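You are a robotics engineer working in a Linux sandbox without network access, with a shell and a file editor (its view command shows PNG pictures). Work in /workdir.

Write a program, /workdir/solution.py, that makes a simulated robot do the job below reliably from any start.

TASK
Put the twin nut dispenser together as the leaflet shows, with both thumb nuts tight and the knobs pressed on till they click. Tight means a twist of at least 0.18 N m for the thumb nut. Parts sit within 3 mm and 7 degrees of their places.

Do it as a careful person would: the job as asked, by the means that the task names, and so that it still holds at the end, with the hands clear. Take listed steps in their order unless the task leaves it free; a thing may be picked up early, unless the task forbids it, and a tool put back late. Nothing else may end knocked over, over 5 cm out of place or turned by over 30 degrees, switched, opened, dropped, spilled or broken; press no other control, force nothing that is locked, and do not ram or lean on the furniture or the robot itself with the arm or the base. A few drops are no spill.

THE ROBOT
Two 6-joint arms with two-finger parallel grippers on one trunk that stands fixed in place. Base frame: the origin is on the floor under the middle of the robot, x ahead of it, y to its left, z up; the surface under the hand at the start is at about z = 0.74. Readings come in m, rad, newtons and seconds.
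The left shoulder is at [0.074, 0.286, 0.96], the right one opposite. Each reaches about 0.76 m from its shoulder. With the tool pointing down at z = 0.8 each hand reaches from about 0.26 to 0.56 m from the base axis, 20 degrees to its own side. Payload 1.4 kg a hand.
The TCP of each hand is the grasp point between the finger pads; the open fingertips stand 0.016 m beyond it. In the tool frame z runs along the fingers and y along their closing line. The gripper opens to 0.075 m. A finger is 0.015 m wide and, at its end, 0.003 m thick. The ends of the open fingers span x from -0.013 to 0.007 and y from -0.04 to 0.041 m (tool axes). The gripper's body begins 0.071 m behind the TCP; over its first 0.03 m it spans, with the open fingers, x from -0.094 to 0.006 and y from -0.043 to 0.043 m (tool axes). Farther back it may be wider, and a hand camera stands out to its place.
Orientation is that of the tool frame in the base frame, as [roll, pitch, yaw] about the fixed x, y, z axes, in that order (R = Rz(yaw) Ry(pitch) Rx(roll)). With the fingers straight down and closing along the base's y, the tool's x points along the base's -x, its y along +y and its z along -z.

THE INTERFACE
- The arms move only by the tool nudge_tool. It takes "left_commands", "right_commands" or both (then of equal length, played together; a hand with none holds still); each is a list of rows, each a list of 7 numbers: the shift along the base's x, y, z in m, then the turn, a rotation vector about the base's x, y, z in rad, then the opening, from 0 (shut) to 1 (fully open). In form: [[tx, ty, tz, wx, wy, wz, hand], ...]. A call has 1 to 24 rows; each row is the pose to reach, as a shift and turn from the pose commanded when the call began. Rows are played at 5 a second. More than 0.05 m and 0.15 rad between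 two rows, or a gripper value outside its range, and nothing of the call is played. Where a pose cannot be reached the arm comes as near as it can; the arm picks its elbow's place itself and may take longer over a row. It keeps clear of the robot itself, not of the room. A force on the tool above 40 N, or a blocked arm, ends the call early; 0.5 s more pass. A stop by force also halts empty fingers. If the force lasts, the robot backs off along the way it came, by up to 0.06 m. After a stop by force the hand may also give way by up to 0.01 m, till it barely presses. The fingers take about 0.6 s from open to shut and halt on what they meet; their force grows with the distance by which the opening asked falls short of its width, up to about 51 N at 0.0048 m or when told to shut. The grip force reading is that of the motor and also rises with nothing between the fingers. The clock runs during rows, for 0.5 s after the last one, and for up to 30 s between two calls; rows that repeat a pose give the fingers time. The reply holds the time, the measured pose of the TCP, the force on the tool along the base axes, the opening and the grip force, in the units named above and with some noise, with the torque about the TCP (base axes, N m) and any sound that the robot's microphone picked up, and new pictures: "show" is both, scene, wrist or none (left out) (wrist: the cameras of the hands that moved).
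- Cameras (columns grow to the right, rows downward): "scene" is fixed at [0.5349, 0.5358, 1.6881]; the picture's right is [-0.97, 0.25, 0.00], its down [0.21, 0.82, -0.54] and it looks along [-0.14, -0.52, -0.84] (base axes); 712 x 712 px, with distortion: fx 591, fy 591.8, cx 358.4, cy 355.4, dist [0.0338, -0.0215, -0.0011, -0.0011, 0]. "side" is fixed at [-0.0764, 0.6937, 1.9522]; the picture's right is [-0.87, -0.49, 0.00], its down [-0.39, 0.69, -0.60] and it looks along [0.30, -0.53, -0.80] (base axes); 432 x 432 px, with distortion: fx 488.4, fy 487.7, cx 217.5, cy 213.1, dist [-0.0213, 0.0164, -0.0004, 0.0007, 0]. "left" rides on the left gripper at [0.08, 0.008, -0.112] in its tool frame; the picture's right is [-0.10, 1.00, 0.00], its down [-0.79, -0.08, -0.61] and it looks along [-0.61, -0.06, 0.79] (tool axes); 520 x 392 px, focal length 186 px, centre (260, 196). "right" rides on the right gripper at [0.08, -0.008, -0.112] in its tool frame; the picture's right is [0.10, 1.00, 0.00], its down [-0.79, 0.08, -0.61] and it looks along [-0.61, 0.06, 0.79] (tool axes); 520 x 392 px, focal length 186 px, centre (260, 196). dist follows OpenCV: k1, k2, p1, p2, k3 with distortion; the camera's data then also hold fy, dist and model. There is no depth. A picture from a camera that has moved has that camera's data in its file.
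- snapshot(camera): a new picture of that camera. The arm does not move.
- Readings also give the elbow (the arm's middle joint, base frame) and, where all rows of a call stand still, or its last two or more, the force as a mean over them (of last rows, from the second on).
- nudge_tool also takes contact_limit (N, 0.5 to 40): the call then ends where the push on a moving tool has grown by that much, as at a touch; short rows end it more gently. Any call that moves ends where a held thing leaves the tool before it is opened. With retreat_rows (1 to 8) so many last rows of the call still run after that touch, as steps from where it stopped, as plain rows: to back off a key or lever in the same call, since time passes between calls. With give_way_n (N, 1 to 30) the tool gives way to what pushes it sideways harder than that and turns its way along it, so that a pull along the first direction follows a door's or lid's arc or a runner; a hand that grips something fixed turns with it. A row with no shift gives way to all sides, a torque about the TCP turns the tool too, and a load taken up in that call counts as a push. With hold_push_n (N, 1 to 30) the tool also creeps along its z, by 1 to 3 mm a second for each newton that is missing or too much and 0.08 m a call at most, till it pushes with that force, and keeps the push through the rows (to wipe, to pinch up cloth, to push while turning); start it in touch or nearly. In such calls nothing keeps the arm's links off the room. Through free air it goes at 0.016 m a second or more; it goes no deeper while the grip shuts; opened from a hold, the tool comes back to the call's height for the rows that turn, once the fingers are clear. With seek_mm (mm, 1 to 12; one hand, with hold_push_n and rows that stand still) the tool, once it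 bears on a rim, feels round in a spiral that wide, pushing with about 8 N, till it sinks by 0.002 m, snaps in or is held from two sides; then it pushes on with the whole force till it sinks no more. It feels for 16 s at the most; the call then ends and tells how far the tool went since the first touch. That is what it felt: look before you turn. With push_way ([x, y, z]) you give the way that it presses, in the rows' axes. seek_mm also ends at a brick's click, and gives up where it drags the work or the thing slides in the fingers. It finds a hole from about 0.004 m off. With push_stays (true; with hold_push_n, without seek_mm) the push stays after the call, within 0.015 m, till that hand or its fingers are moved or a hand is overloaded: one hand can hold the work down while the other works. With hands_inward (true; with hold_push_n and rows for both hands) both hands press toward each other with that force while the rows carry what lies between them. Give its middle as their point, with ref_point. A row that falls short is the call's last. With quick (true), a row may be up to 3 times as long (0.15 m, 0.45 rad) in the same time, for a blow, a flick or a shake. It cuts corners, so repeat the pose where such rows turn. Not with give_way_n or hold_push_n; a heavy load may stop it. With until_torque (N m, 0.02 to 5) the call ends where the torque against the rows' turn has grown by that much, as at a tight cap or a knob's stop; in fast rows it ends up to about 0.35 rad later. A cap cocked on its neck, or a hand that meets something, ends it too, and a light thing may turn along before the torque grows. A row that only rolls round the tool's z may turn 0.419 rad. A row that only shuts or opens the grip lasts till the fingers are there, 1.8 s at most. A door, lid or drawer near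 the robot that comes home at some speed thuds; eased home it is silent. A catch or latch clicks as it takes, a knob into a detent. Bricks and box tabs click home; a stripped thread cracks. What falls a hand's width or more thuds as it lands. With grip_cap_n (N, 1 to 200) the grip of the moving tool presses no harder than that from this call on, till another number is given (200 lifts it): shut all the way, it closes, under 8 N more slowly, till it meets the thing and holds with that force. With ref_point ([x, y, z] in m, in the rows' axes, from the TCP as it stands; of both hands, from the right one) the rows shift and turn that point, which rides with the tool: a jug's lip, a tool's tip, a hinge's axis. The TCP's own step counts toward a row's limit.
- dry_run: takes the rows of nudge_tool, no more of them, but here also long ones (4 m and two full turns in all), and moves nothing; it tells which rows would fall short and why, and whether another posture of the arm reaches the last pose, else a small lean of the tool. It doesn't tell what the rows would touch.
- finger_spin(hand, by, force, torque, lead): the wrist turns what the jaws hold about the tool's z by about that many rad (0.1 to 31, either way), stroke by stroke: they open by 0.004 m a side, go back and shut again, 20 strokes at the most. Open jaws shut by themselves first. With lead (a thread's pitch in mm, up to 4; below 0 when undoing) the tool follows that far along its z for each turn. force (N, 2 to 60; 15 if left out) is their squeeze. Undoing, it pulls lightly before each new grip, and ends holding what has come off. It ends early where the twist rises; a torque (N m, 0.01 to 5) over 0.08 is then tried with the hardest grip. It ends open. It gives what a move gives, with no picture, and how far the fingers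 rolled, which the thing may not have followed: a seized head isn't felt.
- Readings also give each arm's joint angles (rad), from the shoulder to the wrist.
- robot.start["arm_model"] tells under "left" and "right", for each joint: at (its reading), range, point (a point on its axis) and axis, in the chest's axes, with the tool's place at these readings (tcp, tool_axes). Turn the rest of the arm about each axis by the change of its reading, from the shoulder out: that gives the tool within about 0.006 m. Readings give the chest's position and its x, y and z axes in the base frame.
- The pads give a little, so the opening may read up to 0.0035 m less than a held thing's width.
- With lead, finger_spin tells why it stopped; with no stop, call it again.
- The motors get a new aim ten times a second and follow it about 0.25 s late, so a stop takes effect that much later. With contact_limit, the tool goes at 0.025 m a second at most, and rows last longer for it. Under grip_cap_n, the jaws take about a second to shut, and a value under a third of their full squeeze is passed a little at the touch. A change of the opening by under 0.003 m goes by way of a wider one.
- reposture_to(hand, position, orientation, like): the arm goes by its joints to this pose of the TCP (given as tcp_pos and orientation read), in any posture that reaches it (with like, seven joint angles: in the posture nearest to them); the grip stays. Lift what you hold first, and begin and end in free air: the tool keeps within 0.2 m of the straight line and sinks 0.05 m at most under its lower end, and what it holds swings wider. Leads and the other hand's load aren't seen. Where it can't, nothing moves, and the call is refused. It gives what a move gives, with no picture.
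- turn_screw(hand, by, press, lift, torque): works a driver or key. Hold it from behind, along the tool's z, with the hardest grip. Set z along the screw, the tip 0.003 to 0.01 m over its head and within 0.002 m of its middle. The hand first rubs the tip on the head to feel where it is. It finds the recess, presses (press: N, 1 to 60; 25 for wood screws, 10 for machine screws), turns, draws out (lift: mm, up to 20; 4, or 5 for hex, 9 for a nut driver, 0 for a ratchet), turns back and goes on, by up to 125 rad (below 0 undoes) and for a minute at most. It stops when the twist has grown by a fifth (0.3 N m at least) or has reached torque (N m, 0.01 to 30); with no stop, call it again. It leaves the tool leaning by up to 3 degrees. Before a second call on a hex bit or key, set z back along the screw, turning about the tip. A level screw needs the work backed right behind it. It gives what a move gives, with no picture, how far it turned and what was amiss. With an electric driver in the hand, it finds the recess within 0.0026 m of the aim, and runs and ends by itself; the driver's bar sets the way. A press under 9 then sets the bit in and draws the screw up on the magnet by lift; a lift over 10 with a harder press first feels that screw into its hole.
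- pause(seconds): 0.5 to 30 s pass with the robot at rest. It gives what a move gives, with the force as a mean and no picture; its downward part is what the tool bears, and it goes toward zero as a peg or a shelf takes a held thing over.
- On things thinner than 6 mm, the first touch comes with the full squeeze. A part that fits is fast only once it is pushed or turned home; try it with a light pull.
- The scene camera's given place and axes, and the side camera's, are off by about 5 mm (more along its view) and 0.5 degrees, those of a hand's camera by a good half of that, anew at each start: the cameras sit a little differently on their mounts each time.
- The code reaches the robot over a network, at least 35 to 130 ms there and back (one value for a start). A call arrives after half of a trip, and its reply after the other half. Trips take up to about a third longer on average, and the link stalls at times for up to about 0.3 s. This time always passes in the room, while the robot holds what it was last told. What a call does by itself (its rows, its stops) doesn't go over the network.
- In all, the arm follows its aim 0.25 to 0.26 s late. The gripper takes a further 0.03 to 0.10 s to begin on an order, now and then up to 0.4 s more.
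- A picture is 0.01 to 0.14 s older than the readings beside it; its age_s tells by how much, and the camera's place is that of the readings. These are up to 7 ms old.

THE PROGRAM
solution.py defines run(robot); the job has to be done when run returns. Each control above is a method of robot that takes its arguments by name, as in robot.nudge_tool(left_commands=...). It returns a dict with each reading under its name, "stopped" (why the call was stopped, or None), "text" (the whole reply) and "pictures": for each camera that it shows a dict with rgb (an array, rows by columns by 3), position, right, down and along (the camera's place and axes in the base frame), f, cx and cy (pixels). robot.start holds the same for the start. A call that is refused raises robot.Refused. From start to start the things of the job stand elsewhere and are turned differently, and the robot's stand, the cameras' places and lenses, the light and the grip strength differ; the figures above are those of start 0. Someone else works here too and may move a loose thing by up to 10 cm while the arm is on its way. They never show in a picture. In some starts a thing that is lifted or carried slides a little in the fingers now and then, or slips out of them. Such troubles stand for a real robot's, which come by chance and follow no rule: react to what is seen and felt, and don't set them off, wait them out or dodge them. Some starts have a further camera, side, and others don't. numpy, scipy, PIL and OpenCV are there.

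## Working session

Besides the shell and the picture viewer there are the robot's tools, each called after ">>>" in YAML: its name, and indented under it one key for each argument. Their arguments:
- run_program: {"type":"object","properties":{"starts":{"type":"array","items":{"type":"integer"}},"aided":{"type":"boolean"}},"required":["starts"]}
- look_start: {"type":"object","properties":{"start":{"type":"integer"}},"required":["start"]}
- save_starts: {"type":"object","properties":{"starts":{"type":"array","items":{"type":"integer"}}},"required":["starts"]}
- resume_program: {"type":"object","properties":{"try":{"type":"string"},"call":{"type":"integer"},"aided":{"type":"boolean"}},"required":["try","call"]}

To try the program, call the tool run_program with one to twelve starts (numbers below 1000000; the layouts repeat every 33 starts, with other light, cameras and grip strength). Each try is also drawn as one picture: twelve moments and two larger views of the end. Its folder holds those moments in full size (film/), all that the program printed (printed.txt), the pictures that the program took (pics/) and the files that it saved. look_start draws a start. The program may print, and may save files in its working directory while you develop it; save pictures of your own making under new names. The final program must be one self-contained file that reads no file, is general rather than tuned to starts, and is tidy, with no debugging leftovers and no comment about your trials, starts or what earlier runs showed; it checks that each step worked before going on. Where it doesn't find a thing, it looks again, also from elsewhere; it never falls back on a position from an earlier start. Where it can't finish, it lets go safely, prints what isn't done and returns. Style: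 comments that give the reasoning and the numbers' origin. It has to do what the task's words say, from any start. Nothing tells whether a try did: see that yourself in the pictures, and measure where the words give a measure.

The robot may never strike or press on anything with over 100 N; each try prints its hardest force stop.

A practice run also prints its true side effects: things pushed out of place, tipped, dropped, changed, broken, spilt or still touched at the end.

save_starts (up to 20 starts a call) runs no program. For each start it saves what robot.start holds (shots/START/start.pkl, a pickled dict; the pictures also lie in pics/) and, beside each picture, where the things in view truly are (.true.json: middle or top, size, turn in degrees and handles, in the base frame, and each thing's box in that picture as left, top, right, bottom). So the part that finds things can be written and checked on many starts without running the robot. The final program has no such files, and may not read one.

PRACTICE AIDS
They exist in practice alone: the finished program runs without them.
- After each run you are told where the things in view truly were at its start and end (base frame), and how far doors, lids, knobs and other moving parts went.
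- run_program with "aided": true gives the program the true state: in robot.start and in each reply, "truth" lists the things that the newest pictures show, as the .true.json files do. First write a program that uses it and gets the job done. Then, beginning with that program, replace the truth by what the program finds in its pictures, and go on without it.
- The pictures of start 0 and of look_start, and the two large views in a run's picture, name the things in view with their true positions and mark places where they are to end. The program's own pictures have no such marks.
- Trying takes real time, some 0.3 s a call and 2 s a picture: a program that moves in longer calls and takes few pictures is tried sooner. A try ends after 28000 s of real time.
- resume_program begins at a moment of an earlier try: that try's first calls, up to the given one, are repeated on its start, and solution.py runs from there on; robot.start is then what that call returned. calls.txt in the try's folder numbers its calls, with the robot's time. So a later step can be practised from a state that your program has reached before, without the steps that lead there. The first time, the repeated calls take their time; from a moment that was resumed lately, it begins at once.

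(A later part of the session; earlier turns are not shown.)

```bash
cd /workdir && cat src/70_hands.py
```

```text
# ------------------------------------------------------------------ taking and placing parts

# For each part: the squeeze (N); how near (mm, along its x and y) it is brought to its seat before it is let in,
# which is a little under half of what the seat and its chamfers catch; and the rounds of feeling for the seat,
# which are few where that is loose itself.
HANDLING = {STAND: (200,), CUP: (15, 1.0, 1.0, 3), PLATE: (38, 0.8, 0.8, 4), NUT: (30, 0.7, 0.7, 6),
            HOUSING: (25, 1.1, 1.1, 6), WHEEL: (18, 1.4, 0.8, 3), KNOB: (38, 0.8, 0.8, 3), HOPPER: (25, 1.1, 1.1, 4),
            **dict.fromkeys(LIDS, (25, 1.2, 1.2, 3)), **dict.fromkeys(TICKETS, (10, 0.7, 0.9, 4))}
GAP = 4 * MM


class Hands(Eyes):
    def approach(self, arm, body, grip):
        """Brings the open fingers round a part, having seen from just above it that it is still there."""
        def above(margin):
            T = body.pose() @ grip.T
            top = apply(body.pose(), body.kind.mesh.points)[:, 2].max()
            return shifted(T, (max(top - apply(T, (0, 0, 0.016))[2], 0) + margin) * EZ + out)

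        # To the wall of a hopper that lies on its side, one finger has to go in by the opening.
        out = 0.03 * body.pose()[:3, 2] * (body.kind is HOPPER and body.toppled() and grip.width < 5 * MM)
        self.use(arm)
        expected, lost = body.middle(), self.world.missing()
        self.travel(arm, above(0.025), grip.opening, show="wrist")
        quality = self.look(arm.name, body).get(body, 1)
        if quality < 0.4 and not body.parent:
            body.trust = 0
            body.refuted.append(expected)
        elif quality < 0.25 and body.kind not in TICKETS:
            self.world.mislay(body)
        if self.world.missing() != lost:
            self.world.discover(self.view, 0.55)
            raise Trouble("something has been moved")
        if self.world.review(self.view, body) or norm(body.middle() - expected) > 0.02:
            raise Trouble("the %s lies otherwise than it seemed" % body.kind.name)
        self.line(arm, above(0.008), shifted(body.pose() @ grip.T, out), body.pose() @ grip.T)
        self.steer(arm, body.pose() @ grip.T, np.eye(4), spread((2, 3, 1.8), 3), tries=3)
        if norm((body.pose() @ grip.T - arm.pose())[:3, 3]) > 8 * MM:
            self.withdraw(arm)
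            arm.astray = True
            raise Trouble("the fingers do not get round the " + body.kind.name)

    def shut(self, arm, body, grip, harder=0):
        self.fingers(arm, 0, grip_cap_n=HANDLING[body.kind][0] + harder)
        if abs(arm.width - grip.width) > min(4 * MM, 0.6 * grip.width):
            self.world.stir(body)
            raise Trouble("the fingers missed the " + body.kind.name)

    def pick(self, arm, body, grip):
        self.approach(arm, body, grip)
        self.shut(arm, body, grip, 0.6 * HANDLING[body.kind][0] * (body.toppled() and body.kind in (HOPPER, HOUSING)))
        body.source = body.parent and Seat(body.kind, body.parent, body.local, 10)
        self.world.take(arm, body, grip)
        self.line(arm, shifted(arm.pose(), 0.035 * (body.source.pose()[:3, 2] if body.source else EZ)), show="wrist")
        self.watch(arm, 0.2)

    def watch(self, arm, slide, *others):
        """Looks at the held part, which may have slid a little."""
        self.world.stir(arm.held, slide)
        return self.look(arm.name, arm.held, *others).get(arm.held, 1)

    def let_go(self, arm, opening):
        """Opens the fingers once the arm has stopped pushing."""
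        arm.held, arm.load = None, np.zeros(6)
        self.play(arm, [arm.q + arm.sag] * 2, [0, opening])

    def put_down(self, arm, pose):
        body = arm.held
        self.travel(arm, shifted(pose, 0.025 * EZ) @ inverse(body.local), show="wrist")
        self.watch(arm, 0.3)
        self.line(arm, shifted(pose, -3 * MM * EZ) @ inverse(body.local), speed=0.25, free=False)
        place = shifted(pose, (body.pose() - pose)[:3, 3] * (1, 1, 0))
        self.let_go(arm, arm.grip.ajar)
        self.world.lay(body, place, 3, 3)
        body.trust = self.world.SURE
        self.withdraw(arm, show="wrist")
        if self.look(arm.name, body).get(body, 1) < 0.4:
            self.world.mislay(body)

    def draw(self, arm, body, pose, drag):
        """Sets the hopper in the hand over a body, at this pose, and draws the body over the table with it."""
        hopper, expected = arm.held, body.middle()
        self.travel(arm, shifted(pose, 0.035 * EZ) @ inverse(hopper.local), show="wrist")
        self.watch(arm, 0.3, body)
        pose = shifted(pose, (body.middle() - expected) * (1, 1, 0))
        for shift in 0.028 * EZ, *np.linspace(0 * drag, drag, 2 + int(norm(drag) / 0.04)):
            self.line(arm, shifted(pose, shift) @ inverse(hopper.local), speed=0.3)
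            self.steer(arm, shifted(pose, shift), hopper.local, spread((3, 3, 2), 3), tries=2)
        # The body trails at the hopper's wall.
        self.world.lay(body, shifted(body.pose(), drag * (1 - 0.015 / norm(drag))), 12, 0)
        self.line(arm, shifted(arm.pose(), 0.045 * EZ))

    @staticmethod
    def aim(arm, seat, height):
        """The tool's pose that holds its part this far out of the seat."""
        return seat.pose() @ frame(height * EZ) @ inverse(arm.held.local)

    @staticmethod
    def stroke(arm):
        """The joints' turns that take the held part a metre along its z. A joint that moves stops a little off its
        aim and spoils what it has been steered to, so as few take part as keep the stroke fairly straight.
        Upward, the shoulder does it alone."""
        pose = arm.held.pose()
        J, weights = arm.steering(pose), np.array([1, 1, 30, 0.05, 0.05, 0.05])

        def plan(joints):
            A = J[:, joints] * weights[:, None]
            turn = np.linalg.solve(A.T @ A + 1e-4 * np.eye(len(joints)), A[2]) @ np.eye(6)[joints]
            turn /= (J @ turn)[2]
            scatter = (J[:2] - np.outer(J[:2] @ turn, J[2]))[:, joints] * SCATTER[joints]
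            return norm(np.r_[scatter.ravel(), 2 * MM * J[:2] @ turn, 0.3 * MM * J[3:5] @ turn]), turn

        return min(map(plan, [[1]] if pose[2, 2] > 0.7 else SUBSETS), key=lambda entry: entry[0])[1]

    def line_up(self, arm, seat, stroke, aside):
        """Brings the held part to just before its seat, by eye, and gives the point that it is aimed at. One camera
        judges distance worst, so after a miss the part is brought aside (mm) along the line of sight."""
        kind = seat.kind
        x, y = HANDLING[kind][1:3]
        size = kind.radius / MM
        slack = spread((x, y, 1.8), np.array([min(1.5 / size, 0.035)] * 2 + [1.2 * y / size if kind.period else 0.3]) / DEG)
        sight = apply(inverse(seat.pose()), self.world.cameras[arm.name].pose()[:3, 3]) * (1, 1, 0)
        mouth = frame(seat.entry * EZ + aside * MM * sight / norm(sight))
        self.line(arm, self.aim(arm, seat, seat.entry + GAP + 2 * MM), speed=0.3)
        self.steer(arm, seat.pose() @ mouth, arm.held.local, 2 * slack, stroke, GAP, 2)
        for _ in range(3):
            self.watch(arm, 0.12, seat.parent)
            if self.steer(arm, seat.pose() @ mouth, arm.held.local, slack, stroke, GAP, 6) < 4 * MM:
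                break
        return mouth[:2, 3]

    def rub(self, arm, seat, aim, depth, rounds, push=2.5):
        """Drags the held part round the aim in a widening spiral, with a light push (N), till it has sunk to this depth.
        After 6 rounds the spiral is 4 mm wide. A part with corners is also twisted to and fro."""
        J, stroke, t = arm.steering(arm.held.pose()), self.stroke(arm), np.arange(10 * rounds)[:, None]
        give = J / STIFFNESS
        turns = np.linalg.solve(give[:3] @ J[:3].T, give[:3])[:2]
        size, out, ahead = 0.15 + t / 70, np.c_[np.cos(0.8 * t), np.sin(0.8 * t)], np.c_[-np.sin(0.8 * t), np.cos(0.8 * t)]
        path = arm.q + (4 * MM * size * out + aim - seat.offset(arm.held)[:2]) @ turns
        # The commands lead by the joints' friction and the rim's. Joints that stand still are made ready to go down.
        lead = np.clip(2 * ahead @ turns - 0.6 * np.sign(stroke) * (abs(stroke) > 0.7), -1, 1) * arm.band * (0.7 + 0.6 * size)
        loads = 0.6 * push * size * ahead @ give[:2] - push * give[2] + 0.2 * np.sin(1.9 * t) * give[5] * (seat.kind.period > 0)
        for commands in np.split(path + arm.sag + lead + loads, rounds):
            if seat.offset(arm.held)[2] > depth:
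                self.play(arm, commands)
        return seat.offset(arm.held)[2] <= depth

    def enter(self, arm, seat, stroke, aim):
        """Lets the part into the mouth of its seat, and feels for it if the part comes down on the rim."""
        self.follow(arm, [arm.q + stroke * (seat.entry - seat.offset(arm.held)[2] - 6 * MM)], 0.12, free=False)
        depth = max(seat.entry - 3.5 * MM, seat.offset(arm.held)[2] - 3 * MM)
        return self.rub(arm, seat, aim, depth, HANDLING[seat.kind][3])

    def sink(self, arm, seat):
        """Takes a part that has entered to the bottom of its seat."""
        for shake in False, True:
            if shake:
                self.rub(arm, seat, (0, 0), MM, 2, 3.5)
            self.line(arm, self.aim(arm, seat, -3 * MM), speed=0.25, free=False, show="wrist")
            quality = self.watch(arm, 0.3, seat.parent)
            offset = seat.offset(arm.held)
            if offset[2] < 3 * MM:
                break
        # What is this far in and upright will drop the rest of the way.
        return (-4 * MM < offset[2] < max(3 * MM, seat.entry - 0.014) and norm(offset[:2]) < 4.5 * MM
                and seat.tilt(arm.held) < 12 * DEG and quality > 0.35)

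    def press(self, arm, seat, aim):
        """Slides a knob along its shaft and presses till it clicks; from about 9 N on the stand would tip.
        The wheel has 3 mm of play behind it, so a knob that stops far short of that has met the shaft's end."""
        home = self.aim(arm, seat, -3 * MM)
        self.line(arm, home, speed=0.15, free=False)
        if not self.rub(arm, seat, aim, 2 * MM, HANDLING[KNOB][3]):
            return False
        # The knob only takes when it is square to the shaft, so it is rocked (degrees) as the push (N) grows.
        for push, *rock in (1.5, 0, 0), (3, 0, 0), (3, 3, 0), (3, -3, 0), (3, 0, 3), (3, 0, -3), (5, 0, 0):
            if "snap" in self.heard:
                break
            # The shaft is 26 mm over the plate and its end 69 mm before the housing's back edge, so a level push
            # would tip the housing. It has to slope down by more than that ratio.
            J, up = arm.steering(arm.held.pose())[:3], seat.pose()[2, :3]
            arm.load = -push * (EZ + 0.5 * up) @ J / STIFFNESS
            goal = home @ arm.held.local @ turned(np.r_[rock, 0] * DEG) @ inverse(arm.held.local)
            self.line(arm, goal, speed=0.15, free=False)
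        arm.load = np.zeros(6)
        return "snap" in self.heard

    def insert(self, arm, seat):
        body, arm.target, self.heard = arm.held, seat, ""
        self.travel(arm, self.aim(arm, seat, seat.entry + HOVER), show="wrist")
        self.watch(arm, 0.25, seat.parent)
        for aside in 0, 1.5, -1.5, 0, 3, -3:
            if not self.world.stand.trust:
                raise Trouble("the stand has been moved")
            stroke = self.stroke(arm)
            aim = self.line_up(arm, seat, stroke, aside)
            if self.enter(arm, seat, stroke, aim) and (self.press(arm, seat, aim) if seat.kind is KNOB else self.sink(arm, seat)):
                break
            out = seat.entry + 0.012 - seat.offset(body)[2]
            self.line(arm, shifted(arm.pose(), out * seat.pose()[:3, 2]), speed=0.3, show="wrist")
            self.world.stir(seat.parent, 0.2)
            self.watch(arm, 0.6, seat.parent)
        else:
            raise Trouble("the %s does not go in" % seat.kind.name)
        self.leave(arm, seat)

    def leave(self, arm, seat):
        """Lets go of a part at its seat, and sees that it sits there."""
        body, loose = arm.held, (2, 8, 2) if seat.kind is WHEEL else 2
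        self.let_go(arm, arm.grip.ajar)
        body.parent, body.local = seat.parent, seat.local
        self.world.belief.forget(body, spread(1.5, loose))
        self.withdraw(arm, show="both")
        quality = self.look(arm.name, body).get(body, 1)
        best, least = max(quality, self.look("scene").get(body, 0)), 0.7 if "thud" in self.heard else 0.5
        if best < least:
            self.park(arm)
            best = max(best, self.look("scene", body).get(body, 0), self.look(arm.name, body).get(body, 0))
        offset = seat.offset(body)
        if best < least:
            self.world.mislay(body)
            raise Trouble("the %s is not in its seat" % body.kind.name)
        askew = offset[2] > 3.5 * MM or norm(offset[:2]) > 4.5 * MM or seat.tilt(body) > 7 * DEG
        if askew and quality > 0.6 and seat.kind is not KNOB:
            raise Trouble("the %s sits askew" % body.kind.name)
        self.world.belief.impose(body, seat.pose(), spread((1.2, 1.2, 0.4), np.multiply(loose, (0.5, 0.7, 1))), seat.pose())

    def sweep(self, nut):
        """The arm, grip and stretch of yaws that turn a nut the farthest in one stroke, clockwise from above."""
        best, yaws = (0.5,), -np.arange(48) * 15 * DEG
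        for arm in self.world.arms.values():
            room = Room(self.world, arm, [nut], other_arm=False)
            for grip in GRIPS[NUT]:
                poses = nut.pose() @ hinge(2, yaws) @ grip.T
                costs = np.tile(posture_cost(room, poses[:24], [0 * EZ, 0.035 * EZ], grip.opening), 2)
                onward = (costs[1:] < 2.5) & (abs(np.diff(arm.solve(poses)[0], axis=0)).max(1) < 0.5)
                for first in np.flatnonzero(costs[:24] < 2.5):
                    steps = np.argmin(np.r_[onward[first:first + 14], False])
                    worth = steps - grip.tilt / 12 - costs[first:first + steps + 1].mean()
                    if steps > 1 and worth + 9 > best[0]:
                        best = worth + 9, arm, grip, yaws[first], steps * 15 * DEG
        if len(best) == 1:
            raise Trouble("no room to turn the thumb nut")
        return best[1:]

    def swing(self, arm, nut, grip, start, end, speed, rise=0.0):
        """Commands that take the tool round a nut from one yaw to another, in an arch that rises so high."""
        turns = hinge(2, np.linspace(start, end, 15))
        turns[1:-1, 2, 3] = rise
        path = self.paced(arm, arm.solve(nut.pose() @ turns @ grip.T)[0], speed)
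        return self.led(arm, [*path, path[-1]])

    def tighten(self, nut, bottom):
        """Screws a nut down its 6 turns of 1 mm, till the twist is 0.25 N m more than the joints' friction shows.
        The pads slip on its knurl at 0.2 to 0.6 N m, which is too little to turn the stand or strip the thread.

        Slipping pads soon roll off the nut, so the last turns go bit by bit, and the twist is read after each."""
        arm, grip, first, span = self.sweep(nut)
        self.world.belief.attach(nut, nut.parent, nut.pose() @ hinge(2, first))
        self.approach(arm, nut, grip)
        left, twists, slips = bottom.offset(nut)[2] / MM, [], 0
        # In an arm that is stretched out, fast joints read as a large force.
        pace = 1 - 0.25 * ramp(grip.tilt, 24, 42)
        while True:
            # After a slip, the pads press harder and stop at another place of the knurl.
            self.shut(arm, nut, grip, 3 * min(slips, 3))
            near, width = slips or left - span / (2 * np.pi) < 0.5, arm.width
            yaws = np.linspace((20, 28, 13)[slips % 3] * DEG, span, int(span / (45 * DEG)) + 1) if near else [span]
            for start, end in zip([0, *yaws], yaws):
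                self.play(arm, self.swing(arm, nut, grip, -start, -end, 1.6 if near else 2.1), quick=True)
                left -= (end - start) / (2 * np.pi)
                twists.append(self.reply[arm.name + "_moment"][2])
                if twists[-1] > 0.19 or arm.width < width - 1.8 * MM:
                    slips += 1
                    break
            nut.local[2, 3] = bottom.local[2, 3] + max(left, 0) * MM
            tight = twists[-1] > 0.25 + np.clip(np.median(twists), 0.06, 0.11)
            if tight or left < -2.5 or slips > 15:
                break
            self.play(arm, [arm.command, *self.swing(arm, nut, grip, -end, 0, 2.7 * pace, 4 * MM)], grip.opening, quick=True)
            self.steer(arm, nut.pose() @ grip.T, np.eye(4), spread((2.5, 3, 2.2), 4), tries=2)
        self.let_go(arm, grip.opening)
        self.world.stir(self.world.stand, 0.15)
        self.world.belief.loosen(nut, spread((0, 0, 2), 0))
        self.withdraw(arm, show="both")
        self.look(arm.name, self.world.stand)
        return tight

    def grasp_for(self, poses):
        """The arm and grip that can follow the stand through the most of these poses, and through how many."""
        stand, best = self.world.stand, (-np.inf, None, None, 0)
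        for arm in self.world.arms.values():
            room = Room(self.world, arm, [b for b in self.world.bodies if b.root() is stand], other_arm=False)
            for grip in GRIPS[STAND]:
                costs = posture_cost(room, poses @ grip.T, [0 * EZ, 0.045 * EZ], grip.opening)
                smooth = abs(np.diff(arm.solve(poses @ grip.T)[0], axis=0)).max(1) < 0.4
                count = np.argmin(np.r_[(costs < 2) & np.r_[True, smooth], False])
                if count > 1 and count - abs(grip.tilt) / 6 - costs[:count].mean() > best[0]:
                    best = count - abs(grip.tilt) / 6 - costs[:count].mean(), arm, grip, count
        if not best[1]:
            raise Trouble("no grip can turn the stand")
        return best[1:]

    def twirl(self, poses):
        """Slides the stand through as many of these poses as one grip allows. It weighs over 2 kg, too much to carry,
        so the hand takes 12 N of that off the table and leads by the friction that is left."""
        stand, flat = self.world.stand, [0, 1, 5]
        arm, grip, count = self.grasp_for(poses)
        self.approach(arm, stand, grip)
        self.shut(arm, stand, grip)
        hold = inverse(stand.pose()) @ arm.pose()
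        wrench = np.array([0, 0, 12, 0, 0, np.sign(difference(poses[1], poses[0])[5])], float)
        for piece in np.array_split(poses[1:count], count // 2):
            path, J = arm.solve(piece @ hold)[0], arm.steering(frame(stand.pose()[:3, 3]))
            arm.load = wrench @ J / STIFFNESS
            self.follow(arm, path, 0.6, free=False)
            wrench[flat] += 0.6 * np.linalg.solve(J[flat] / STIFFNESS @ J[flat].T, J[flat] @ (path[-1] - arm.q))
            pose = arm.pose() @ inverse(hold)
            self.world.lay(stand, planar(*pose[:2, 3], TABLE, yaw_of(pose)), 6, 5)
        self.play(arm, np.linspace(arm.command, arm.q + arm.sag, 5))
        self.let_go(arm, grip.opening)
        self.withdraw(arm, show="both")
        self.look(arm.name, stand)
        self.look("scene", stand)
```

```bash
cd /workdir && cat src/80_job.py dev/ex.py
```

```text
# ------------------------------------------------------------------ the job

# The radius that the stand sweeps as it turns.
SWEPT = 0.152


class Job(Hands):
    def __init__(self, robot):
        super().__init__(robot, World(robot.start))
        # Holds that have been tried, parts that have been put down on the way, and those sought in vain.
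        self.shunned, self.detours, self.sought = [], [], []
        self.tight, self.turns = [], 0

        def pair(kinds, x, y, z, entry):
            return [Seat(kind, self.world.stand, at(s * x, y, z), entry) for s, kind in zip((-1, 1), kinds)]

        # The seats, step by step as the leaflet has them. Left is at -x. A nut slides on as far as its thread.
        wheels, hoppers = pair([WHEEL] * 2, STATION, 0, 124.2, 31), pair([HOPPER] * 2, STATION, 0, 130, 8)
        self.steps = [
            pair([CUP] * 2, STATION, 0, DECK, 7),
            [Seat(PLATE, self.world.stand, at(0, 0, POST_TOP), STUD_TOP - POST_TOP)],
            pair([NUT] * 2, STUD, 0, STUD_TOP - 6, 6),
            pair([HOUSING] * 2, STATION, 0, PLATE_TOP - 23, 23),
            wheels,
            [Seat(KNOB, seat, at(0, -32, 0) @ hinge(0, np.pi / 2), 12.7) for seat in wheels],
            hoppers,
            [Seat(kind, seat, at(0, 0, 100), 8) for kind, seat in zip((RED_LID, GREEN_LID), hoppers)],
            pair(TICKETS, STATION, -57, DECK, 10)]
        self.seats = sum(self.steps, [])
        # A ticket cannot be taken up from the table, so it changes hands in a slot or in the rack.
        self.pockets = self.steps[-1] + [Seat(b.kind, b.parent, b.local, 10) for b in self.world.kit if b.kind in TICKETS]

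    def loose(self, *kinds):
        return [b for b in self.world.bodies if b.kind in kinds and all(seat.body is not b for seat in self.seats)]

    def lying(self):
        """The parts that are still on the table."""
        return [body for body in self.loose(*{seat.kind for seat in self.seats}) if not body.parent]

    def unfilled(self, steps):
        return [(seat.kind, seat.pose()) for seats in steps for seat in seats if not seat.body]

    def match(self, seats):
        """Plans for the parts and their seats, the best first: twins go where the two of them get most easily.
        The harder ticket goes first, while the other's slot is free to help."""
        plans = {body: Carriage(self.world, body, self.shunned) for seat in seats for body in self.loose(seat.kind)}
        costs = {(body, seat): min(plans[body].direct(seat), 6 + 9 * np.isinf(plans[body].taking).all())
                 for seat in seats for body in self.loose(seat.kind)}

        def total(pair):
            others = sum(cost for (b, s), cost in costs.items() if b is not pair[0] and s is not pair[1])
            return (0.99 if pair[0].kind in TICKETS else 1.01) * costs[pair] + others

        return [(plans[body], seat) for body, seat in sorted(costs, key=total)]

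    def fetch(self, body, arm, grip, here):
        self.world.belief.attach(body, body.parent, here)
        self.shunned.append((body, arm, grip))
        self.pick(arm, body, grip)

    def carry(self, body, arm, grip, here, there, seat):
        self.fetch(body, arm, grip, here)
        if seat.parent:
            seat.local = inverse(seat.parent.pose()) @ there
            self.insert(arm, seat)
        else:
            self.put_down(arm, there)

    def put_away(self, arm):
        """Empties a hand: a ticket goes back where it came from, anything else to the nearest good place."""
        body = arm.held
        if body.kind in TICKETS and body.source:
            return self.insert(arm, body.source)
        plan = Carriage(self.world, body, grips=[arm.grip])
        k = plan.holds.index((arm, arm.grip))
        costs, poses = min(map(plan.costs, plan.stations(toppled=body.fallen)),
                           key=lambda table: table[0][k] + norm((table[1][k] - body.pose())[:3, 3]))
        self.put_down(arm, poses[k])

    def set_aside(self, body, taboo=None):
        """Takes a part to a free place, from which it can be fetched even when the dispenser is whole."""
        plan = Carriage(self.world, body, self.shunned).suppose(extra=self.unfilled(self.steps))
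        stations = plan.stations(taboo)
        cost, *leg = plan.first_leg(stations) if stations and self.detours.count(body) < 3 else [np.inf]
        if np.isfinite(cost):
            self.carry(body, *leg)
            self.detours.append(body)
        return np.isfinite(cost)

    def foresee(self):
        """Sets aside a part that the growing dispenser would shut in. Tells whether there was one."""
        for k, seats in enumerate(self.steps):
            gone = self.loose(*{seat.kind for seat in sum(self.steps[:k], [])})
            for body in self.loose(*{seat.kind for seat in seats}):
                if not body.parent and norm(body.middle() - self.world.stand.middle()) < 0.3:
                    plan = Carriage(self.world, body)
                    later = plan.suppose(gone, self.unfilled(self.steps[:k + 1])).ease(plan.place)
                    if later > max(2.5, plan.taking.min() + 1) and self.set_aside(body):
                        return True
        return False

    def unblock(self, plan, seat):
        """Sets aside a part that is in the hand's way to another one, or to its seat. Tells whether there was one."""
        for place in plan.place, seat:
            cost, point = plan.suppose().ease(place), place.pose()[:3, 3]
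            for body in self.lying() if cost > 3.5 else ():
                if (body is not plan.body and norm(body.middle() - point) < 0.3
                        and plan.suppose([body]).ease(place) < min(cost, 12) - 2 and self.set_aside(body, (point, 0.2))):
                    return True
        plan.suppose()
        return False

    def rake(self, body):
        """One move toward getting at a low part that lies out of reach: an open hopper is set over it (over a lid's
        handle) and draws it nearer. Tells whether there was a way."""
        world, plan, pose = self.world, Carriage(self.world, body), body.pose()
        foot = TABLE + (0.018 if body.kind in LIDS else 0.006)

        def passes(kind, start, drag):
            # The shapes are raised a little, so that the table does not count.
            points = apply(shifted(start, 0.008 * EZ), skin(kind))
            return plan.rooms[0].distance(points + np.linspace(0, 1, 12)[:, None, None] * drag).min() > 0.007

        drags = [length * T[:3, 0] for length in (0.07, 0.12, 0.17, 0.23) for T in hinge(2, np.arange(48) * 7.5 * DEG)]
        ends = sorted((plan.ease(Seat(body.kind, None, shifted(pose, drag * 0.85))) + 8 * norm(drag), k)
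                      for k, drag in enumerate(drags) if passes(body.kind, pose, drag))
        hoods = [planar(*body.middle()[:2], foot, yaw) for yaw in np.arange(9) * 20 * DEG]
        goals = [Seat(HOPPER, None, hood, drag=drags[k]) for cost, k in ends if cost < 5 for hood in hoods
                 if passes(HOPPER, hood, drags[k])][:30]
        legs = [(hopper, *Carriage(world, hopper, self.shunned, GRIPS[HOPPER] + RAKE_GRIPS).first_leg(goals, 3))
                for hopper in self.lying() if hopper.kind is HOPPER and goals]
        hopper, cost, arm, grip, here, there, seat = min(legs, key=lambda leg: leg[1], default=[np.inf] * 7)
        if np.isinf(cost):
            return False
        self.detours.append(body)
        if seat.drag is None:
            self.carry(hopper, arm, grip, here, there, seat)
        else:
            self.fetch(hopper, arm, grip, here)
            self.draw(arm, body, there, seat.drag)
            self.put_away(arm)
            body.trust = 0
        return True

    def gather(self):
        """Rakes in a part that hardly any grip reaches, even with the other loose parts gone. Tells whether it did."""
        for body in self.lying():
            if body.kind in (NUT, KNOB, *LIDS) and self.detours.count(body) < 5:
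                plan = Carriage(self.world, body)
                if plan.taking.min() > 5.5 and plan.suppose(self.lying()).ease(plan.place) > 5.5 and self.rake(body):
                    return True
        return False

    def advance(self, seats):
        """Carries one part one leg of its way."""
        world = self.world
        # All that may be in the way is looked for, but only what is needed now has to be found.
        others = [body for body in world.missing() if body not in self.sought]
        self.locate(others, needed=False)
        self.sought += [body for body in others if not body.trust]
        self.locate([world.stand] + [body for body in world.kit if body.kind in [seat.kind for seat in seats]])
        if self.foresee() or self.gather():
            return
        for plan, seat in self.match(seats):
            body = plan.body
            if self.unblock(plan, seat):
                return
            cost, *leg = plan.first_leg([seat], 3 + 2 * self.detours.count(body), self.pockets * (body.kind in TICKETS))
            if np.isfinite(cost):
                self.carry(body, *leg)
                if leg[-1] is seat:
                    seat.body = body
                else:
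                    self.detours.append(body)
                return
        raise Trouble("no grip takes the %s to its place" % seats[0].kind.name)

    def face_front(self):
        """One move toward a stand that faces the robot: it turns round the nearest point that has room for that."""
        world = self.world
        self.turns += 1
        self.locate([world.stand])
        pose = world.stand.pose()
        turn, here = wrap(-np.pi / 2 - yaw_of(pose)), pose[:2, 3]
        grid = here + np.mgrid[-0.1:0.045:0.01, -0.08:0.085:0.01].reshape(2, -1).T
        free = {b: KDTree(apply(b.pose(), skin(b.kind))[:, :2]).query(grid)[0] - SWEPT for b in world.bodies
                if not b.parent and b is not world.stand}
        cost = np.linalg.norm(grid - here, axis=1) / 0.03 + 30 * ramp(grid[:, 0] - world.table[0], 0.13, 0.08)
        # Far from the arms, a hand has to lean over and cannot turn far.
        cost += 6 * ramp(np.min([np.linalg.norm(grid - arm.foot[:2], axis=1) for arm in world.arms.values()], 0), 0.46, 0.6)
        cost += sum((30 if body.kind in SCENERY else 3) * ramp(room, 0.022, 0) for body, room in free.items())
        for body, room in free.items():
            if room[cost.argmin()] < 0.008 and body.kind not in SCENERY and self.set_aside(body, (grid[cost.argmin()], SWEPT + 0.02)):
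                return
        turns = np.linspace(0, turn, 2 + int(abs(turn) / (8 * DEG)))
        places = here + np.outer(ramp(abs(turns), 0, 22 * DEG), grid[cost.argmin()] - here)
        self.twirl(np.array([planar(*place, TABLE, yaw_of(pose) + t) for place, t in zip(places, turns)]))

    def screw(self, seat):
        nut = seat.body
        bottom = Seat(NUT, seat.parent, shifted(seat.local, -6 * MM * EZ))
        self.locate([self.world.stand])
        tight, height = self.tighten(nut, bottom), bottom.offset(nut)[2]
        if height > 4.5 * MM:
            seat.body = None
            raise Trouble("the thumb nut has not caught its thread")
        if not tight or height > 2.5 * MM:
            raise Trouble("the thumb nut is not tight")
        self.tight.append(seat)
        seat.local = bottom.local
        self.world.belief.impose(nut, bottom.pose(), spread(0.3, (0.5, 0.5, np.inf)), bottom.pose())

    def recover(self):
        """After a mishap: empties the hands and takes them clear."""
        for arm in self.world.arms.values():
            body, seat, arm.load = arm.held, arm.target, np.zeros(6)
            if body and not arm.holds() and seat and norm(seat.offset(body)[:2]) < 0.012:
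                # It may have dropped into its seat; if so, it is taken from there and put in properly.
                self.leave(arm, seat)
            elif body and not arm.holds():
                arm.held = None
                self.world.mislay(body)
                self.fingers(arm, arm.grip.opening)
            elif not body and arm.opening == 0:
                self.let_go(arm, min(arm.width + 0.016, OPEN))
                self.withdraw(arm)
            if arm.astray:
                self.travel(arm, polar(arm, *PARK))
                self.regain(arm)
            if arm.held:
                self.put_away(arm)
        for seat in self.seats:
            if seat.body and not seat.body.parent:
                seat.body = None

    def undone(self):
        return [seat for seat in self.seats if not seat.body or (seat.kind is NUT and seat not in self.tight)]

    def proceed(self):
        """Makes the next move in the leaflet's order."""
        undone = self.undone()
        seats = next([seat for seat in step if seat in undone] for step in self.steps if undone[0] in step)
        screwed = [seat for seat in seats if seat.body]
        # Knobs and tickets go on from the front, so the stand has to face the robot. The plate gives a hold
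        # to turn it by until the housings cover it.
        askew = abs(wrap(yaw_of(self.world.stand.pose()) + np.pi / 2)) > (12 if self.turns else 45) * DEG
        if screwed:
            self.screw(screwed[0])
        elif seats[0].kind is HOUSING and len(seats) == 2 and askew and self.turns < 14:
            self.face_front()
        else:
            self.advance(seats)

    def assemble(self):
        """Goes on, clearing up after each mishap, for as long as that gets the work further."""
        self.survey()
        least, patience, last = np.inf, 0, Trouble("the parts do not get to their places")
        while self.undone():
            if len(self.undone()) < least:
                least, patience = len(self.undone()), 30
            if patience <= 0:
                raise last
            try:
                self.recover()
                self.proceed()
                patience -= 1
            except Trouble as trouble:
                last, patience = trouble, patience - 3

    def finish(self):
        """Leaves the hands empty and clear of the work."""
        for _ in range(4):
            try:
                self.recover()
                return self.park(*self.world.arms.values())
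            except Trouble as trouble:
                print("While clearing up: %s." % trouble)


def run(robot):
    cv2.setNumThreads(1)
    job = Job(robot)
    try:
        job.assemble()
        print("The dispenser is put together.")
    except Trouble as trouble:
        print("Not finished: %s. Still to do: %s." % (trouble, ", ".join(seat.kind.name for seat in job.undone())))
    job.finish()
from harness import *
import resource
U=np.array([1e3]*3+[1/DEG]*3)
def f(v,n=1): return '['+' '.join(('%.'+str(n)+'f')%x for x in v)+']'
class X(Job):
    resumed=False; until=None; seat=None
    def true(s,b):
        c=[t for t in things(s.robot) if KIND.get(t['name']) is b.kind] if s.robot.truth else []
        c=[t for t in c if norm(np.array(t['centre'])-b.middle())<.04]
        return min(c,key=lambda t:norm(np.array(t['centre'])-b.middle())) if c else None
    def err(s,b):
        t,ts=s.true(b),s.true(s.world.stand)
        if not t: return ''
        if not ts or b is s.world.stand or not b.parent: return 'e-t(abs) %s'%f((b.middle()-t['centre'])*1e3)
        TS=true_bodies([ts])[0][1]; p=apply(inverse(TS),t['centre'])
        return 'e-t %s tilt %s'%(f((apply(inverse(s.world.stand.pose()),b.middle())-p)*1e3),t['tilt'])
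    def look(s,camera,*watched,**o):
        B=list(s.world.bodies); seen=super().look(camera,*watched,**o)
        cv2.imwrite('v%03d_%s.jpg'%(s.robot.n,camera),draw(s.view,s.world.bodies,1.6 if camera in s.world.arms else 1.3,txt=s.robot.n,sup=seen)[...,::-1])
        with open('looks.pkl','ab') as fl: pickle.dump((s.robot.n,camera,s.view.T,[(a.name,a.q,a.width,a.errors) for a in s.world.arms.values()],[(b.kind.name,b.pose(),isinstance(b.parent,Arm),seen.get(b)) for b in s.world.bodies]),fl)
        gone=[b.kind.name for b in B if b not in s.world.bodies]
        if gone: say('   ',s.robot.n,camera,'LOST',gone)
        if watched:
            b=watched[0]; say('   ',s.robot.n,'look',*['%s %.2f'%(x.kind.name.split()[-1],seen.get(x,-1)) for x in watched],'off '+f(s.seat.offset(b)*U) if s.seat else '',s.err(b))
        return seen
    def steer(s,arm,*a,**k):
        n=s.robot.n; r=super().steer(arm,*a,**k)
        if s.robot.n>n and not hasattr(s,'twists'): say('   ',s.robot.n,'steer',s.robot.n-n,'from %.1f'%(r*1e3),f(s.seat.offset(arm.held)*U) if s.seat and arm.held else f(step_of(inverse(a[0])@arm.pose())*U))
        return r
    def pick(s,arm,body,grip):
        s.seat=None; say('  pick',body.kind.name,arm.name,'tilt',grip.tilt,'w %.1f'%(grip.width*1e3),'at',f(body.middle(),3),'trust %.2f'%body.root().trust)
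        super().pick(arm,body,grip); say('    width %.1f'%(arm.width*1e3),'in hand',f(difference(body.local,inverse(grip.T))*U))
    def put_down(s,arm,pose): s.seat=None; say('  put down',f(pose[:3,3],3)); super().put_down(arm,pose)
    def insert(s,arm,seat): s.seat=seat; super().insert(arm,seat)
    def enter(s,arm,seat,*a):
        r=super().enter(arm,seat,*a); say('   ',s.robot.n,'enter',r,f(seat.offset(arm.held)*U)); return r
    def rub(s,arm,*a):
        n,o=s.robot.n,s.seat.offset(arm.held); r=super().rub(arm,*a)
        if s.robot.n>n: say('   ',n,'RUB from',f(o*U),'rounds',s.robot.n-n,r,f(s.seat.offset(arm.held)*U))
        return r
    def press(s,arm,seat,*a):
        r=super().press(arm,seat,*a); say('   ',s.robot.n,'press',r,f(seat.offset(arm.held)*U),s.reply[arm.name+'_wrist_force']); return r
    def sweep(s,nut):
        s.seat=None; r=super().sweep(nut); say('  sweep',r[0].name,r[1].tilt,r[3]/DEG); return r
    def play(s,arm,c,openings=None,**k):
        super().play(arm,c,openings,**k)
        if k.get('quick') and openings is None: s.twists.append('%.2f'%s.reply[arm.name+'_moment'][2])
        elif k.get('quick'): s.twists.append('|')
    def guard(s,fn,*a):
        try: return fn(*a)
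        except Trouble as t: say('  TROUBLE',s.robot.n,t); s.troubles.append('%d %s'%(s.robot.n,str(t)[:60])); raise
    def recover(s): s.guard(super().recover)
    def advance(s,seats):
        checkpoint(s,seats[0].kind.name)
        if seats[0].kind is s.until: raise KeyboardInterrupt
        s.guard(super().advance,seats)
    def screw(s,seat):
        checkpoint(s,'screw'); s.twists=[]
        try: s.guard(super().screw,seat)
        finally: say('    twists',*s.twists); del s.twists
        say('    nut',f(seat.body.local[:3,3]*1e3),s.err(seat.body))
    def survey(s):
        if not s.resumed: super().survey(); say('survey',*['%s:%d'%(b.kind.name.split()[-1][:4],b.trust*100) for b in s.world.kit if not b.parent],'table',s.world.table)
    def leave(s,arm,seat): say('    leave'); super().leave(arm,seat)
    def sink(s,arm,seat):
        r=super().sink(arm,seat); say('    sink',r); return r
    def rake(s,body): say('  rake',body.kind.name,f(body.middle(),3)); r=super().rake(body); say('  raked',r); return r
    def draw(s,arm,body,pose,drag): s.seat=None; say('  draw',f(drag,3)); super().draw(arm,body,pose,drag)
    def inspect(s,p,least): say('  inspect',f(p,3),least); super().inspect(p,least)
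    def set_aside(s,body,*a): say('  set aside',body.kind.name); return super().set_aside(body,*a)
    def face_front(s): checkpoint(s,'turn'); s.seat=None; s.guard(super().face_front); say('    stand',f(s.world.stand.pose()[:2,3],3),'%.0f'%(yaw_of(s.world.stand.pose())/DEG),s.true(s.world.stand))
    def grasp_for(s,poses): r=super().grasp_for(poses); say('  twirl',r[0].name,r[1].tilt,r[1].width,r[2],'of',len(poses),f(poses[0][:2,3],3),f(poses[-1][:2,3],3)); return r
    def follow(s,arm,st,*a,**k):
        super().follow(arm,st,*a,**k)
        if arm.load.any() and arm.held: say('   ',s.robot.n,'push',f(s.seat.offset(arm.held)*U),s.reply[arm.name+'_wrist_force'])
        elif arm.load.any(): say('   ',s.robot.n,'lag',f(difference(arm.tool(st[-1]),arm.pose())*U),'wrench',f(np.linalg.solve(arm.steering(frame(s.world.stand.pose()[:3,3])).T,arm.load*STIFFNESS)),s.reply[arm.name+'_wrist_force'],s.reply[arm.name+'_moment'],'w %.1f'%(arm.width*1e3))
    def regain(s,arm): c=arm.command-arm.q; super().regain(arm); say('   ',s.robot.n,'regain')
def audit(s):
    T=things(s.robot) if s.robot.truth else []; S=[t for t in T if t['name']=='dispenser stand']
    if S:
        TS=true_bodies(S)[0][1]
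        for t in T: say('  end',t['name'],f(apply(inverse(TS),t['centre'])*1e3),'yaw %.0f'%(wrap(t['yaw']*DEG-yaw_of(TS))/DEG),'tilt',t['tilt'])
def main(robot,cls=X,until=None):
    robot=Logged(robot); t0=time.time(); resumed=robot.start['time_s']>0
    if resumed: robot.start=dict(robot.start,pictures=robot.start.get('pictures') or {})
    j=cls(robot); j.troubles=[]
    if resumed: restore(j,robot); j.resumed=True; robot.start=dict(robot.start,pictures={'scene':None})
    j.until=until
    try: j.assemble(); msg='DONE'
    except Trouble as t: msg='FAILED '+str(t)
    except KeyboardInterrupt: msg='until'
    except Exception: msg='CRASH '+traceback.format_exc()[-200:]; say(traceback.format_exc())
    say(msg)
    try: j.finish(); j.look('scene'); audit(j)
    except Exception: msg+=' FINISH '+traceback.format_exc()[-100:]
    print(msg,'| placed',sum(s.body is not None for s in j.seats),'| t %.0f wall %.0f cpu %.0f MB %d'%(robot.t,time.time()-t0,time.process_time(),resource.getrusage(0).ru_maxrss/1024),'|',j.troubles)
```

```bash
cd /workdir && grep -l reposture dev/*.py runs/*/calls.txt 2>/dev/null | head; ls dev; cat dev/harness.py | head -80; cat dev/ed.py
```

```text
dev/e25.py
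runs/007_start6/calls.txt
runs/008_start11/calls.txt
runs/008_start6/calls.txt
runs/025_start17/calls.txt
runs/025_start25/calls.txt
__pycache__
an.py
armerr.py
armfit.py
ba.py
base.py
build.sh
c5.pkl
col.pkl
colplot.py
colstat.py
core.py
e25.py
e_slip.py
ed.py
eng.py
ent.py
est.py
estp.py
ex.py
fingerfit.py
fit1.py
harness.py
jd.py
kin.py
kp.py
lag.py
lag2.py
lag3.py
lay0.pkl
lay1.pkl
layouts.pkl
looks.py
mk_layouts.py
mock.py
models0.py
mont.py
old_geom.py
old_vision.py
par1.json
plot.py
pv.py
q_path.py
q_seated.py
rd.py
refit.pkl
refit.py
replay.py
show.py
slides.py
summ.py
t_block.py
t_cam.py
t_cls.py
t_cmd.py
t_est.py
t_find.py
t_hold.py
t_leaf.py
t_leaf2.py
t_leaf3.py
t_plan.py
t_plat.py
t_rack.py
t_rake.py
t_route.py
t_survey.py
t_top.py
t_v.py
t_zoom.py
truth.py
view.py
x_knob.py
x_nut.py
z.py
zz.py
import sys; sys.path.insert(0,'/workdir/dev')
import core, copyreg, traceback
from core import *
def _kind(n): return getattr(core,n)
KN={id(v):k for k,v in vars(core).items() if isinstance(v,Kind)}
copyreg.pickle(Kind,lambda k:(_kind,(KN[id(k)],)) if id(k) in KN else (copyreg._reconstructor,(Kind,object,None),k.__dict__))
def say(*a):
    with open('log.txt','a') as f: print(*a,file=f)
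def pack(r):
    r=dict(r)
    if r.get('pictures'): r['pictures']={c:{**p,'rgb':cv2.imencode('.png',np.ascontiguousarray(p['rgb']))[1]} for c,p in r['pictures'].items()}
    return r
def unpack(r):
    r=dict(r)
    if r.get('pictures'): r['pictures']={c:{**p,'rgb':cv2.imdecode(p['rgb'],1)} for c,p in r['pictures'].items()}
    return r
class Logged:
    def __init__(s,robot): s.r=robot; s.start=robot.start; s.Refused=robot.Refused; s.n=0; s.f=open('calls.pkl','wb'); s.truth={}; s.t=0; s.note('start',{},robot.start)
    def note(s,name,k,r):
        pickle.dump((s.n,name,k,pack(r)),s.f); s.f.flush()
        if 'time_s' in r: s.last=r; s.t=r['time_s']; s.nl=s.n
        if r.get('truth'): s.truth=r['truth']
        if r.get('stopped'): say('  STOP',s.n,r['stopped'])
        if r.get('heard'): say('  HEARD',s.n,r['heard'])
    def __getattr__(s,name):
        def f(**k):
            t0=time.time(); r=getattr(s.r,name)(**k); r['wall']=time.time()-t0; s.n+=1; s.note(name,k,r); return r
        return f
def folder(run):
    a,_,b=str(run).partition('_'); return glob.glob(f'/workdir/runs/{int(a):03d}_'+(f'start{b}' if b else '*'))[0]
def calls(run):
    f=open(folder(run)+'/calls.pkl','rb'); out={}
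    try:
        while 1: n,name,k,r=pickle.load(f); out[n if name!='start' else -1]=(name,k,r)
    except EOFError: return out
def key(r): return '%.1f_%.4f_%.4f'%(r['time_s'],r['left_tcp_pos'][0],r['right_tcp_pos'][0])
def checkpoint(job,name=''):
    d={k:v for k,v in vars(job).items() if k not in('robot','view','reply','pictures')}
    pickle.dump((job.robot.nl,d),open('ck_%s_%03d.pkl'%(key(job.robot.last),job.robot.nl),'wb')); say('==',name,'call',job.robot.nl,'t',job.robot.t,'cpu %.0f'%time.process_time())
def restore(job,robot):
    val=lambda k:np.array(list(map(float,k.split('_')[:3])))*[.01,1,1]
    f=min(sorted(glob.glob('/workdir/runs/*/ck_*.pkl'))[::-1],key=lambda f:norm(val(f.split('ck_')[1])-val(key(robot.start)))); print('restore',f,key(robot.start))
    robot.n,d=pickle.load(open(f,'rb')); vars(job).update(d); job.reply=robot.start; job.pictures={}; job.robot=robot; job.world.read(robot.start)
def things(robot):
    t=robot.truth
    return t['things'] if isinstance(t,dict) else t
def ckpt(run,n):
    return pickle.load(open(glob.glob(folder(run)+f'/ck_*_{n:03d}.pkl')[0],'rb'))[1]
ALLG={k:G+RESCUES.get(k,[])+RAKE_GRIPS*(k is HOPPER) for k,G in GRIPS.items()}
def _grip(n,i): return ALLG[getattr(core,n)][i]
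GN={id(g):(KN[id(k)],i) for k,G in ALLG.items() for i,g in enumerate(G)}
copyreg.pickle(Grip,lambda g:(_grip,GN[id(g)]) if id(g) in GN else (copyreg._reconstructor,(Grip,object,None),g.__dict__))
import sys
def sub(f,*pairs):
    p='/workdir/'+(f if '/' in f else __import__('glob').glob('/workdir/src/%s*'%f)[0][9:]); s=open(p).read()
    for a,b in zip(pairs[::2],pairs[1::2]):
        assert s.count(a)==1,(f,s.count(a),a[:70]); s=s.replace(a,b)
    open(p,'w').write(s)
def cut(f,a,b,new):
    """replace from the line starting a up to (not including) b"""
    p='/workdir/'+(f if '/' in f else __import__('glob').glob('/workdir/src/%s*'%f)[0][9:]); s=open(p).read()
    assert s.count(a)==1,(f,s.count(a),a); i=s.index(a); j=s.index(b,i+len(a)) if b else len(s)
    open(p,'w').write(s[:i]+new+s[j:])
```

```bash
cd /workdir && cat dev/mock.py; for d in runs/033_*; do echo $d $(tail -n1 $d/printed.txt | cut -c1-420); done
```

```text
from ex import *
from t_plan import setup
class Refused(Exception): pass
class Mock:
    Refused=Refused
    def __init__(s,st):
        s.start=load(st); s.n=0; s.t=0; s.truth={}; s.last=s.start; s.nl=0
    def bind(s,j):
        s.j=j; s.cmd={n:a.told.copy() for n,a in j.world.arms.items()}; s.q={n:a.q.copy() for n,a in j.world.arms.items()}; s.w={n:OPEN for n in s.q}; s.turns=0; s.rng=np.random.default_rng(0); s.worst=(9,)
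    def nudge_tool(s,left_commands=None,right_commands=None,show='none',quick=False,grip_cap_n=None):
        r={'stopped':None,'pictures':{},'text':''}; s.n+=1; j=s.j
        for n,rows in(('left',left_commands),('right',right_commands)):
            a=j.world.arms[n]
            if rows:
                R=np.array(rows); assert 1<=len(R)<=24 and np.isfinite(R).all(); D=np.diff(np.vstack([np.zeros(7),R]),axis=0); k=3 if quick else 1
                assert np.linalg.norm(D[:,:3],axis=1).max()<=.05*k and np.linalg.norm(D[:,3:6],axis=1).max()<=.15*k,'row too long'
                s.t+=.2*len(R)+.6; Q=[]
                for row in R:
                    c,spare=angles(a.side,nudged(s.cmd[n],row[:6]))
                    if spare<-1e-4 or (c<LIMITS[:,0]).any() or (c>LIMITS[:,1]).any(): say('  SHORT',s.n,spare,c); j.troubles.append('short %d'%s.n)
                    b=BAND+SCATTER*s.rng.standard_normal(6); s.q[n]=np.where(abs(c-s.q[n])>b,c-np.sign(c-s.q[n])*b,s.q[n]); Q.append(s.q[n])
                s.cmd[n]=nudged(s.cmd[n],R[-1,:6]); s.w[n]=max(R[-1,6]*OPEN,j.gw if R[-1,6]==0 else 0)
                if a.held and a.held.kind is KNOB and j.seat and j.seat.offset(a.held)[2]<.003: r['heard']='snap'
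                s.turns+=norm(R[-1,3:6])*(quick and R[-1,6]==0)
            T=links(a.side,s.q[n])[5]; r[n+'_tcp_pos']=T[:3,3]; r[n+'_orientation']=Rotation.from_matrix(T[:3,:3]).as_euler('xyz'); r[n+'_width']=s.w[n]
            r[n+'_moment']=[0,0,.4*(s.turns>6.3*2*np.pi)]; r[n+'_wrist_force']=[0,0,0]
        r['time_s']=s.t; s.last=r; return r
class M(X):
    gw=0
    def look(s,camera,*w,**k): s.view=None; return {}
    def survey(s): [s.world.view(n,s.robot.start['pictures'][n]) for n in s.world.arms]; s.both([polar(arm,*PARK) for arm in s.world.arms.values()])
    def locate(s,b,needed=True):
        for x in b:
            if x.middle()[2]>.5 and not x.parent: x.trust=1
    def shut(s,arm,body,grip,*a): s.gw=grip.width; super().shut(arm,body,grip,*a)
    def sweep(s,nut): r=super().sweep(nut); s.span=r[3]; return r
    def advance(s,seats):
        for x in seats:
            for b in s.world.of(x.kind):
                if b not in s.world.bodies and b.middle()[2]<.5 and not x.body: b.parent,b.local=x.parent,x.local; x.body=b; return
        s.guard(Job.advance,s,seats)
    def face_front(s): s.guard(Job.face_front,s)
    def screw(s,seat): s.twists=[]; s.robot.turns=0; s.guard(Job.screw,s,seat)
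def brief():
    import re; out=[]
    for l in open('log.txt'):
        m=re.match(r'  pick (.*) (left|right) tilt (-?\d+)',l)
        if m: out.append(m[1].split()[-1][:3]+'.'+m[2][0]+m[3])
        elif 'put down' in l: out[-1]+='>'
        elif 'twirl' in l: out.append('T('+' '.join(l.split()[1:7])+')')
        elif 'set aside' in l: out.append('A')
        elif 'raked' in l: out.append('RAKE'+l.split()[1][0])
        elif ' draw' in l: out.append('D'+l[6:-1].replace(' ',','))
    return ' '.join(out)
World.review=lambda *a:False
if __name__=='__main__':
  for st in map(int,sys.argv[1:]):
    os.makedirs(f'/tmp/m{st}',exist_ok=True); os.chdir(f'/tmp/m{st}'); open('log.txt','w')
    j0=setup(st); r=Mock(st); j=M(r); vars(j).update({k:v for k,v in vars(j0).items() if k!='robot'}); r.bind(j); j.troubles=[]; t0=time.time()
    try: j.assemble(); j.finish(); msg='DONE'
    except Trouble as t: msg='FAILED '+str(t)
    print(st,msg,sum(s.body is not None for s in j.seats),'t %.0f calls %d cpu %.0f'%(r.t,r.n,time.time()-t0),sorted(set(j.troubles))[:5],brief(),flush=True)
runs/033_start138 DONE | placed 17 | t 1156 wall 2464 cpu 111 MB 256 | ['31 something has been moved']
runs/033_start143 DONE | placed 17 | t 1595 wall 3482 cpu 147 MB 285 | ['49 stopped in row 10 (left hand): the held thing left the tool;', '82 the fingers missed the bridge plate', '87 the fingers missed the bridge plate', '93 the fingers missed the bridge plate', '96 something has been moved', '243 stopped in row 4 (right hand): the force on the tool passed ', '379 the paddle wheel lies otherwise than it seemed', '634 the knob does n
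runs/033_start148 DONE | placed 17 | t 1334 wall 2972 cpu 140 MB 243 | ['78 the fingers do not get round the thumb nut', '86 the fingers do not get round the thumb nut', '94 the fingers do not get round the thumb nut', '102 the fingers do not get round the thumb nut', '383 the fingers do not get round the knob', '392 stopped in row 22 (right hand): the held thing left the tool', '530 the green lid does not go in']
runs/033_start150 FAILED no grip takes the thumb nut to its place | placed 4 | t 534 wall 1144 cpu 185 MB 318 | ['77 something has been moved', '85 stopped in row 10 (right hand): the held thing left the tool', '177 no grip takes the thumb nut to its place', '177 no grip takes the thumb nut to its place', '177 no grip takes the thumb nut to its place', '177 no grip takes the thumb nut to its place', '177 no grip takes the thumb nut to
runs/033_start153 FAILED stopped in row 24 (left hand): the held thing left the tool; the commanded pose is now the measured one | placed 1 | t 219 wall 383 cpu 46 MB 269 | ['27 something has been moved', '39 the fingers missed the cup', '44 the fingers missed the cup', '49 the fingers missed the cup', '54 the fingers missed the cup', '60 the fingers missed the cup', '66 the fingers missed the cup', '72 the fingers missed the cup', '7
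runs/033_start154 FAILED the fingers missed the bridge plate | placed 2 | t 273 wall 471 cpu 43 MB 284 | ['61 stopped in row 10 (right hand): the held thing left the tool', '69 the fingers missed the bridge plate', '75 the fingers missed the bridge plate', '81 the fingers missed the bridge plate', '86 the fingers missed the bridge plate', '91 the fingers missed the bridge plate', '97 the fingers missed the bridge plate', '104 the fing
runs/033_start155 DONE | placed 17 | t 933 wall 2075 cpu 100 MB 251 | ['67 something has been moved', '197 stopped in row 7 (right hand): the held thing left the tool;']
runs/033_start157 DONE | placed 17 | t 1014 wall 2170 cpu 104 MB 266 | []
runs/033_start159 DONE | placed 17 | t 951 wall 2120 cpu 85 MB 247 | ['210 stopped in row 7 (left hand): the held thing left the tool; ']
runs/033_start160 FAILED no grip takes the housing to its place | placed 5 | t 646 wall 1368 cpu 69 MB 296 | ['55 stopped in row 5 (left hand): the held thing left the tool; ', '261 stopped in row 5 (left hand): the held thing left the tool; ', '273 no grip takes the housing to its place', '273 no grip takes the housing to its place', '273 no grip takes the housing to its place', '273 no grip takes the housing to its place', '273 no g
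runs/033_start163 DONE | placed 17 | t 894 wall 1921 cpu 95 MB 253 | []
runs/033_start164 FAILED no grip takes the housing to its place | placed 6 | t 524 wall 1126 cpu 45 MB 245 | ['104 stopped in row 4 (left hand): the force on the tool passed i', '233 no grip takes the housing to its place', '233 no grip takes the housing to its place', '233 no grip takes the housing to its place', '233 no grip takes the housing to its place', '233 no grip takes the housing to its place', '233 no grip takes the housing
```

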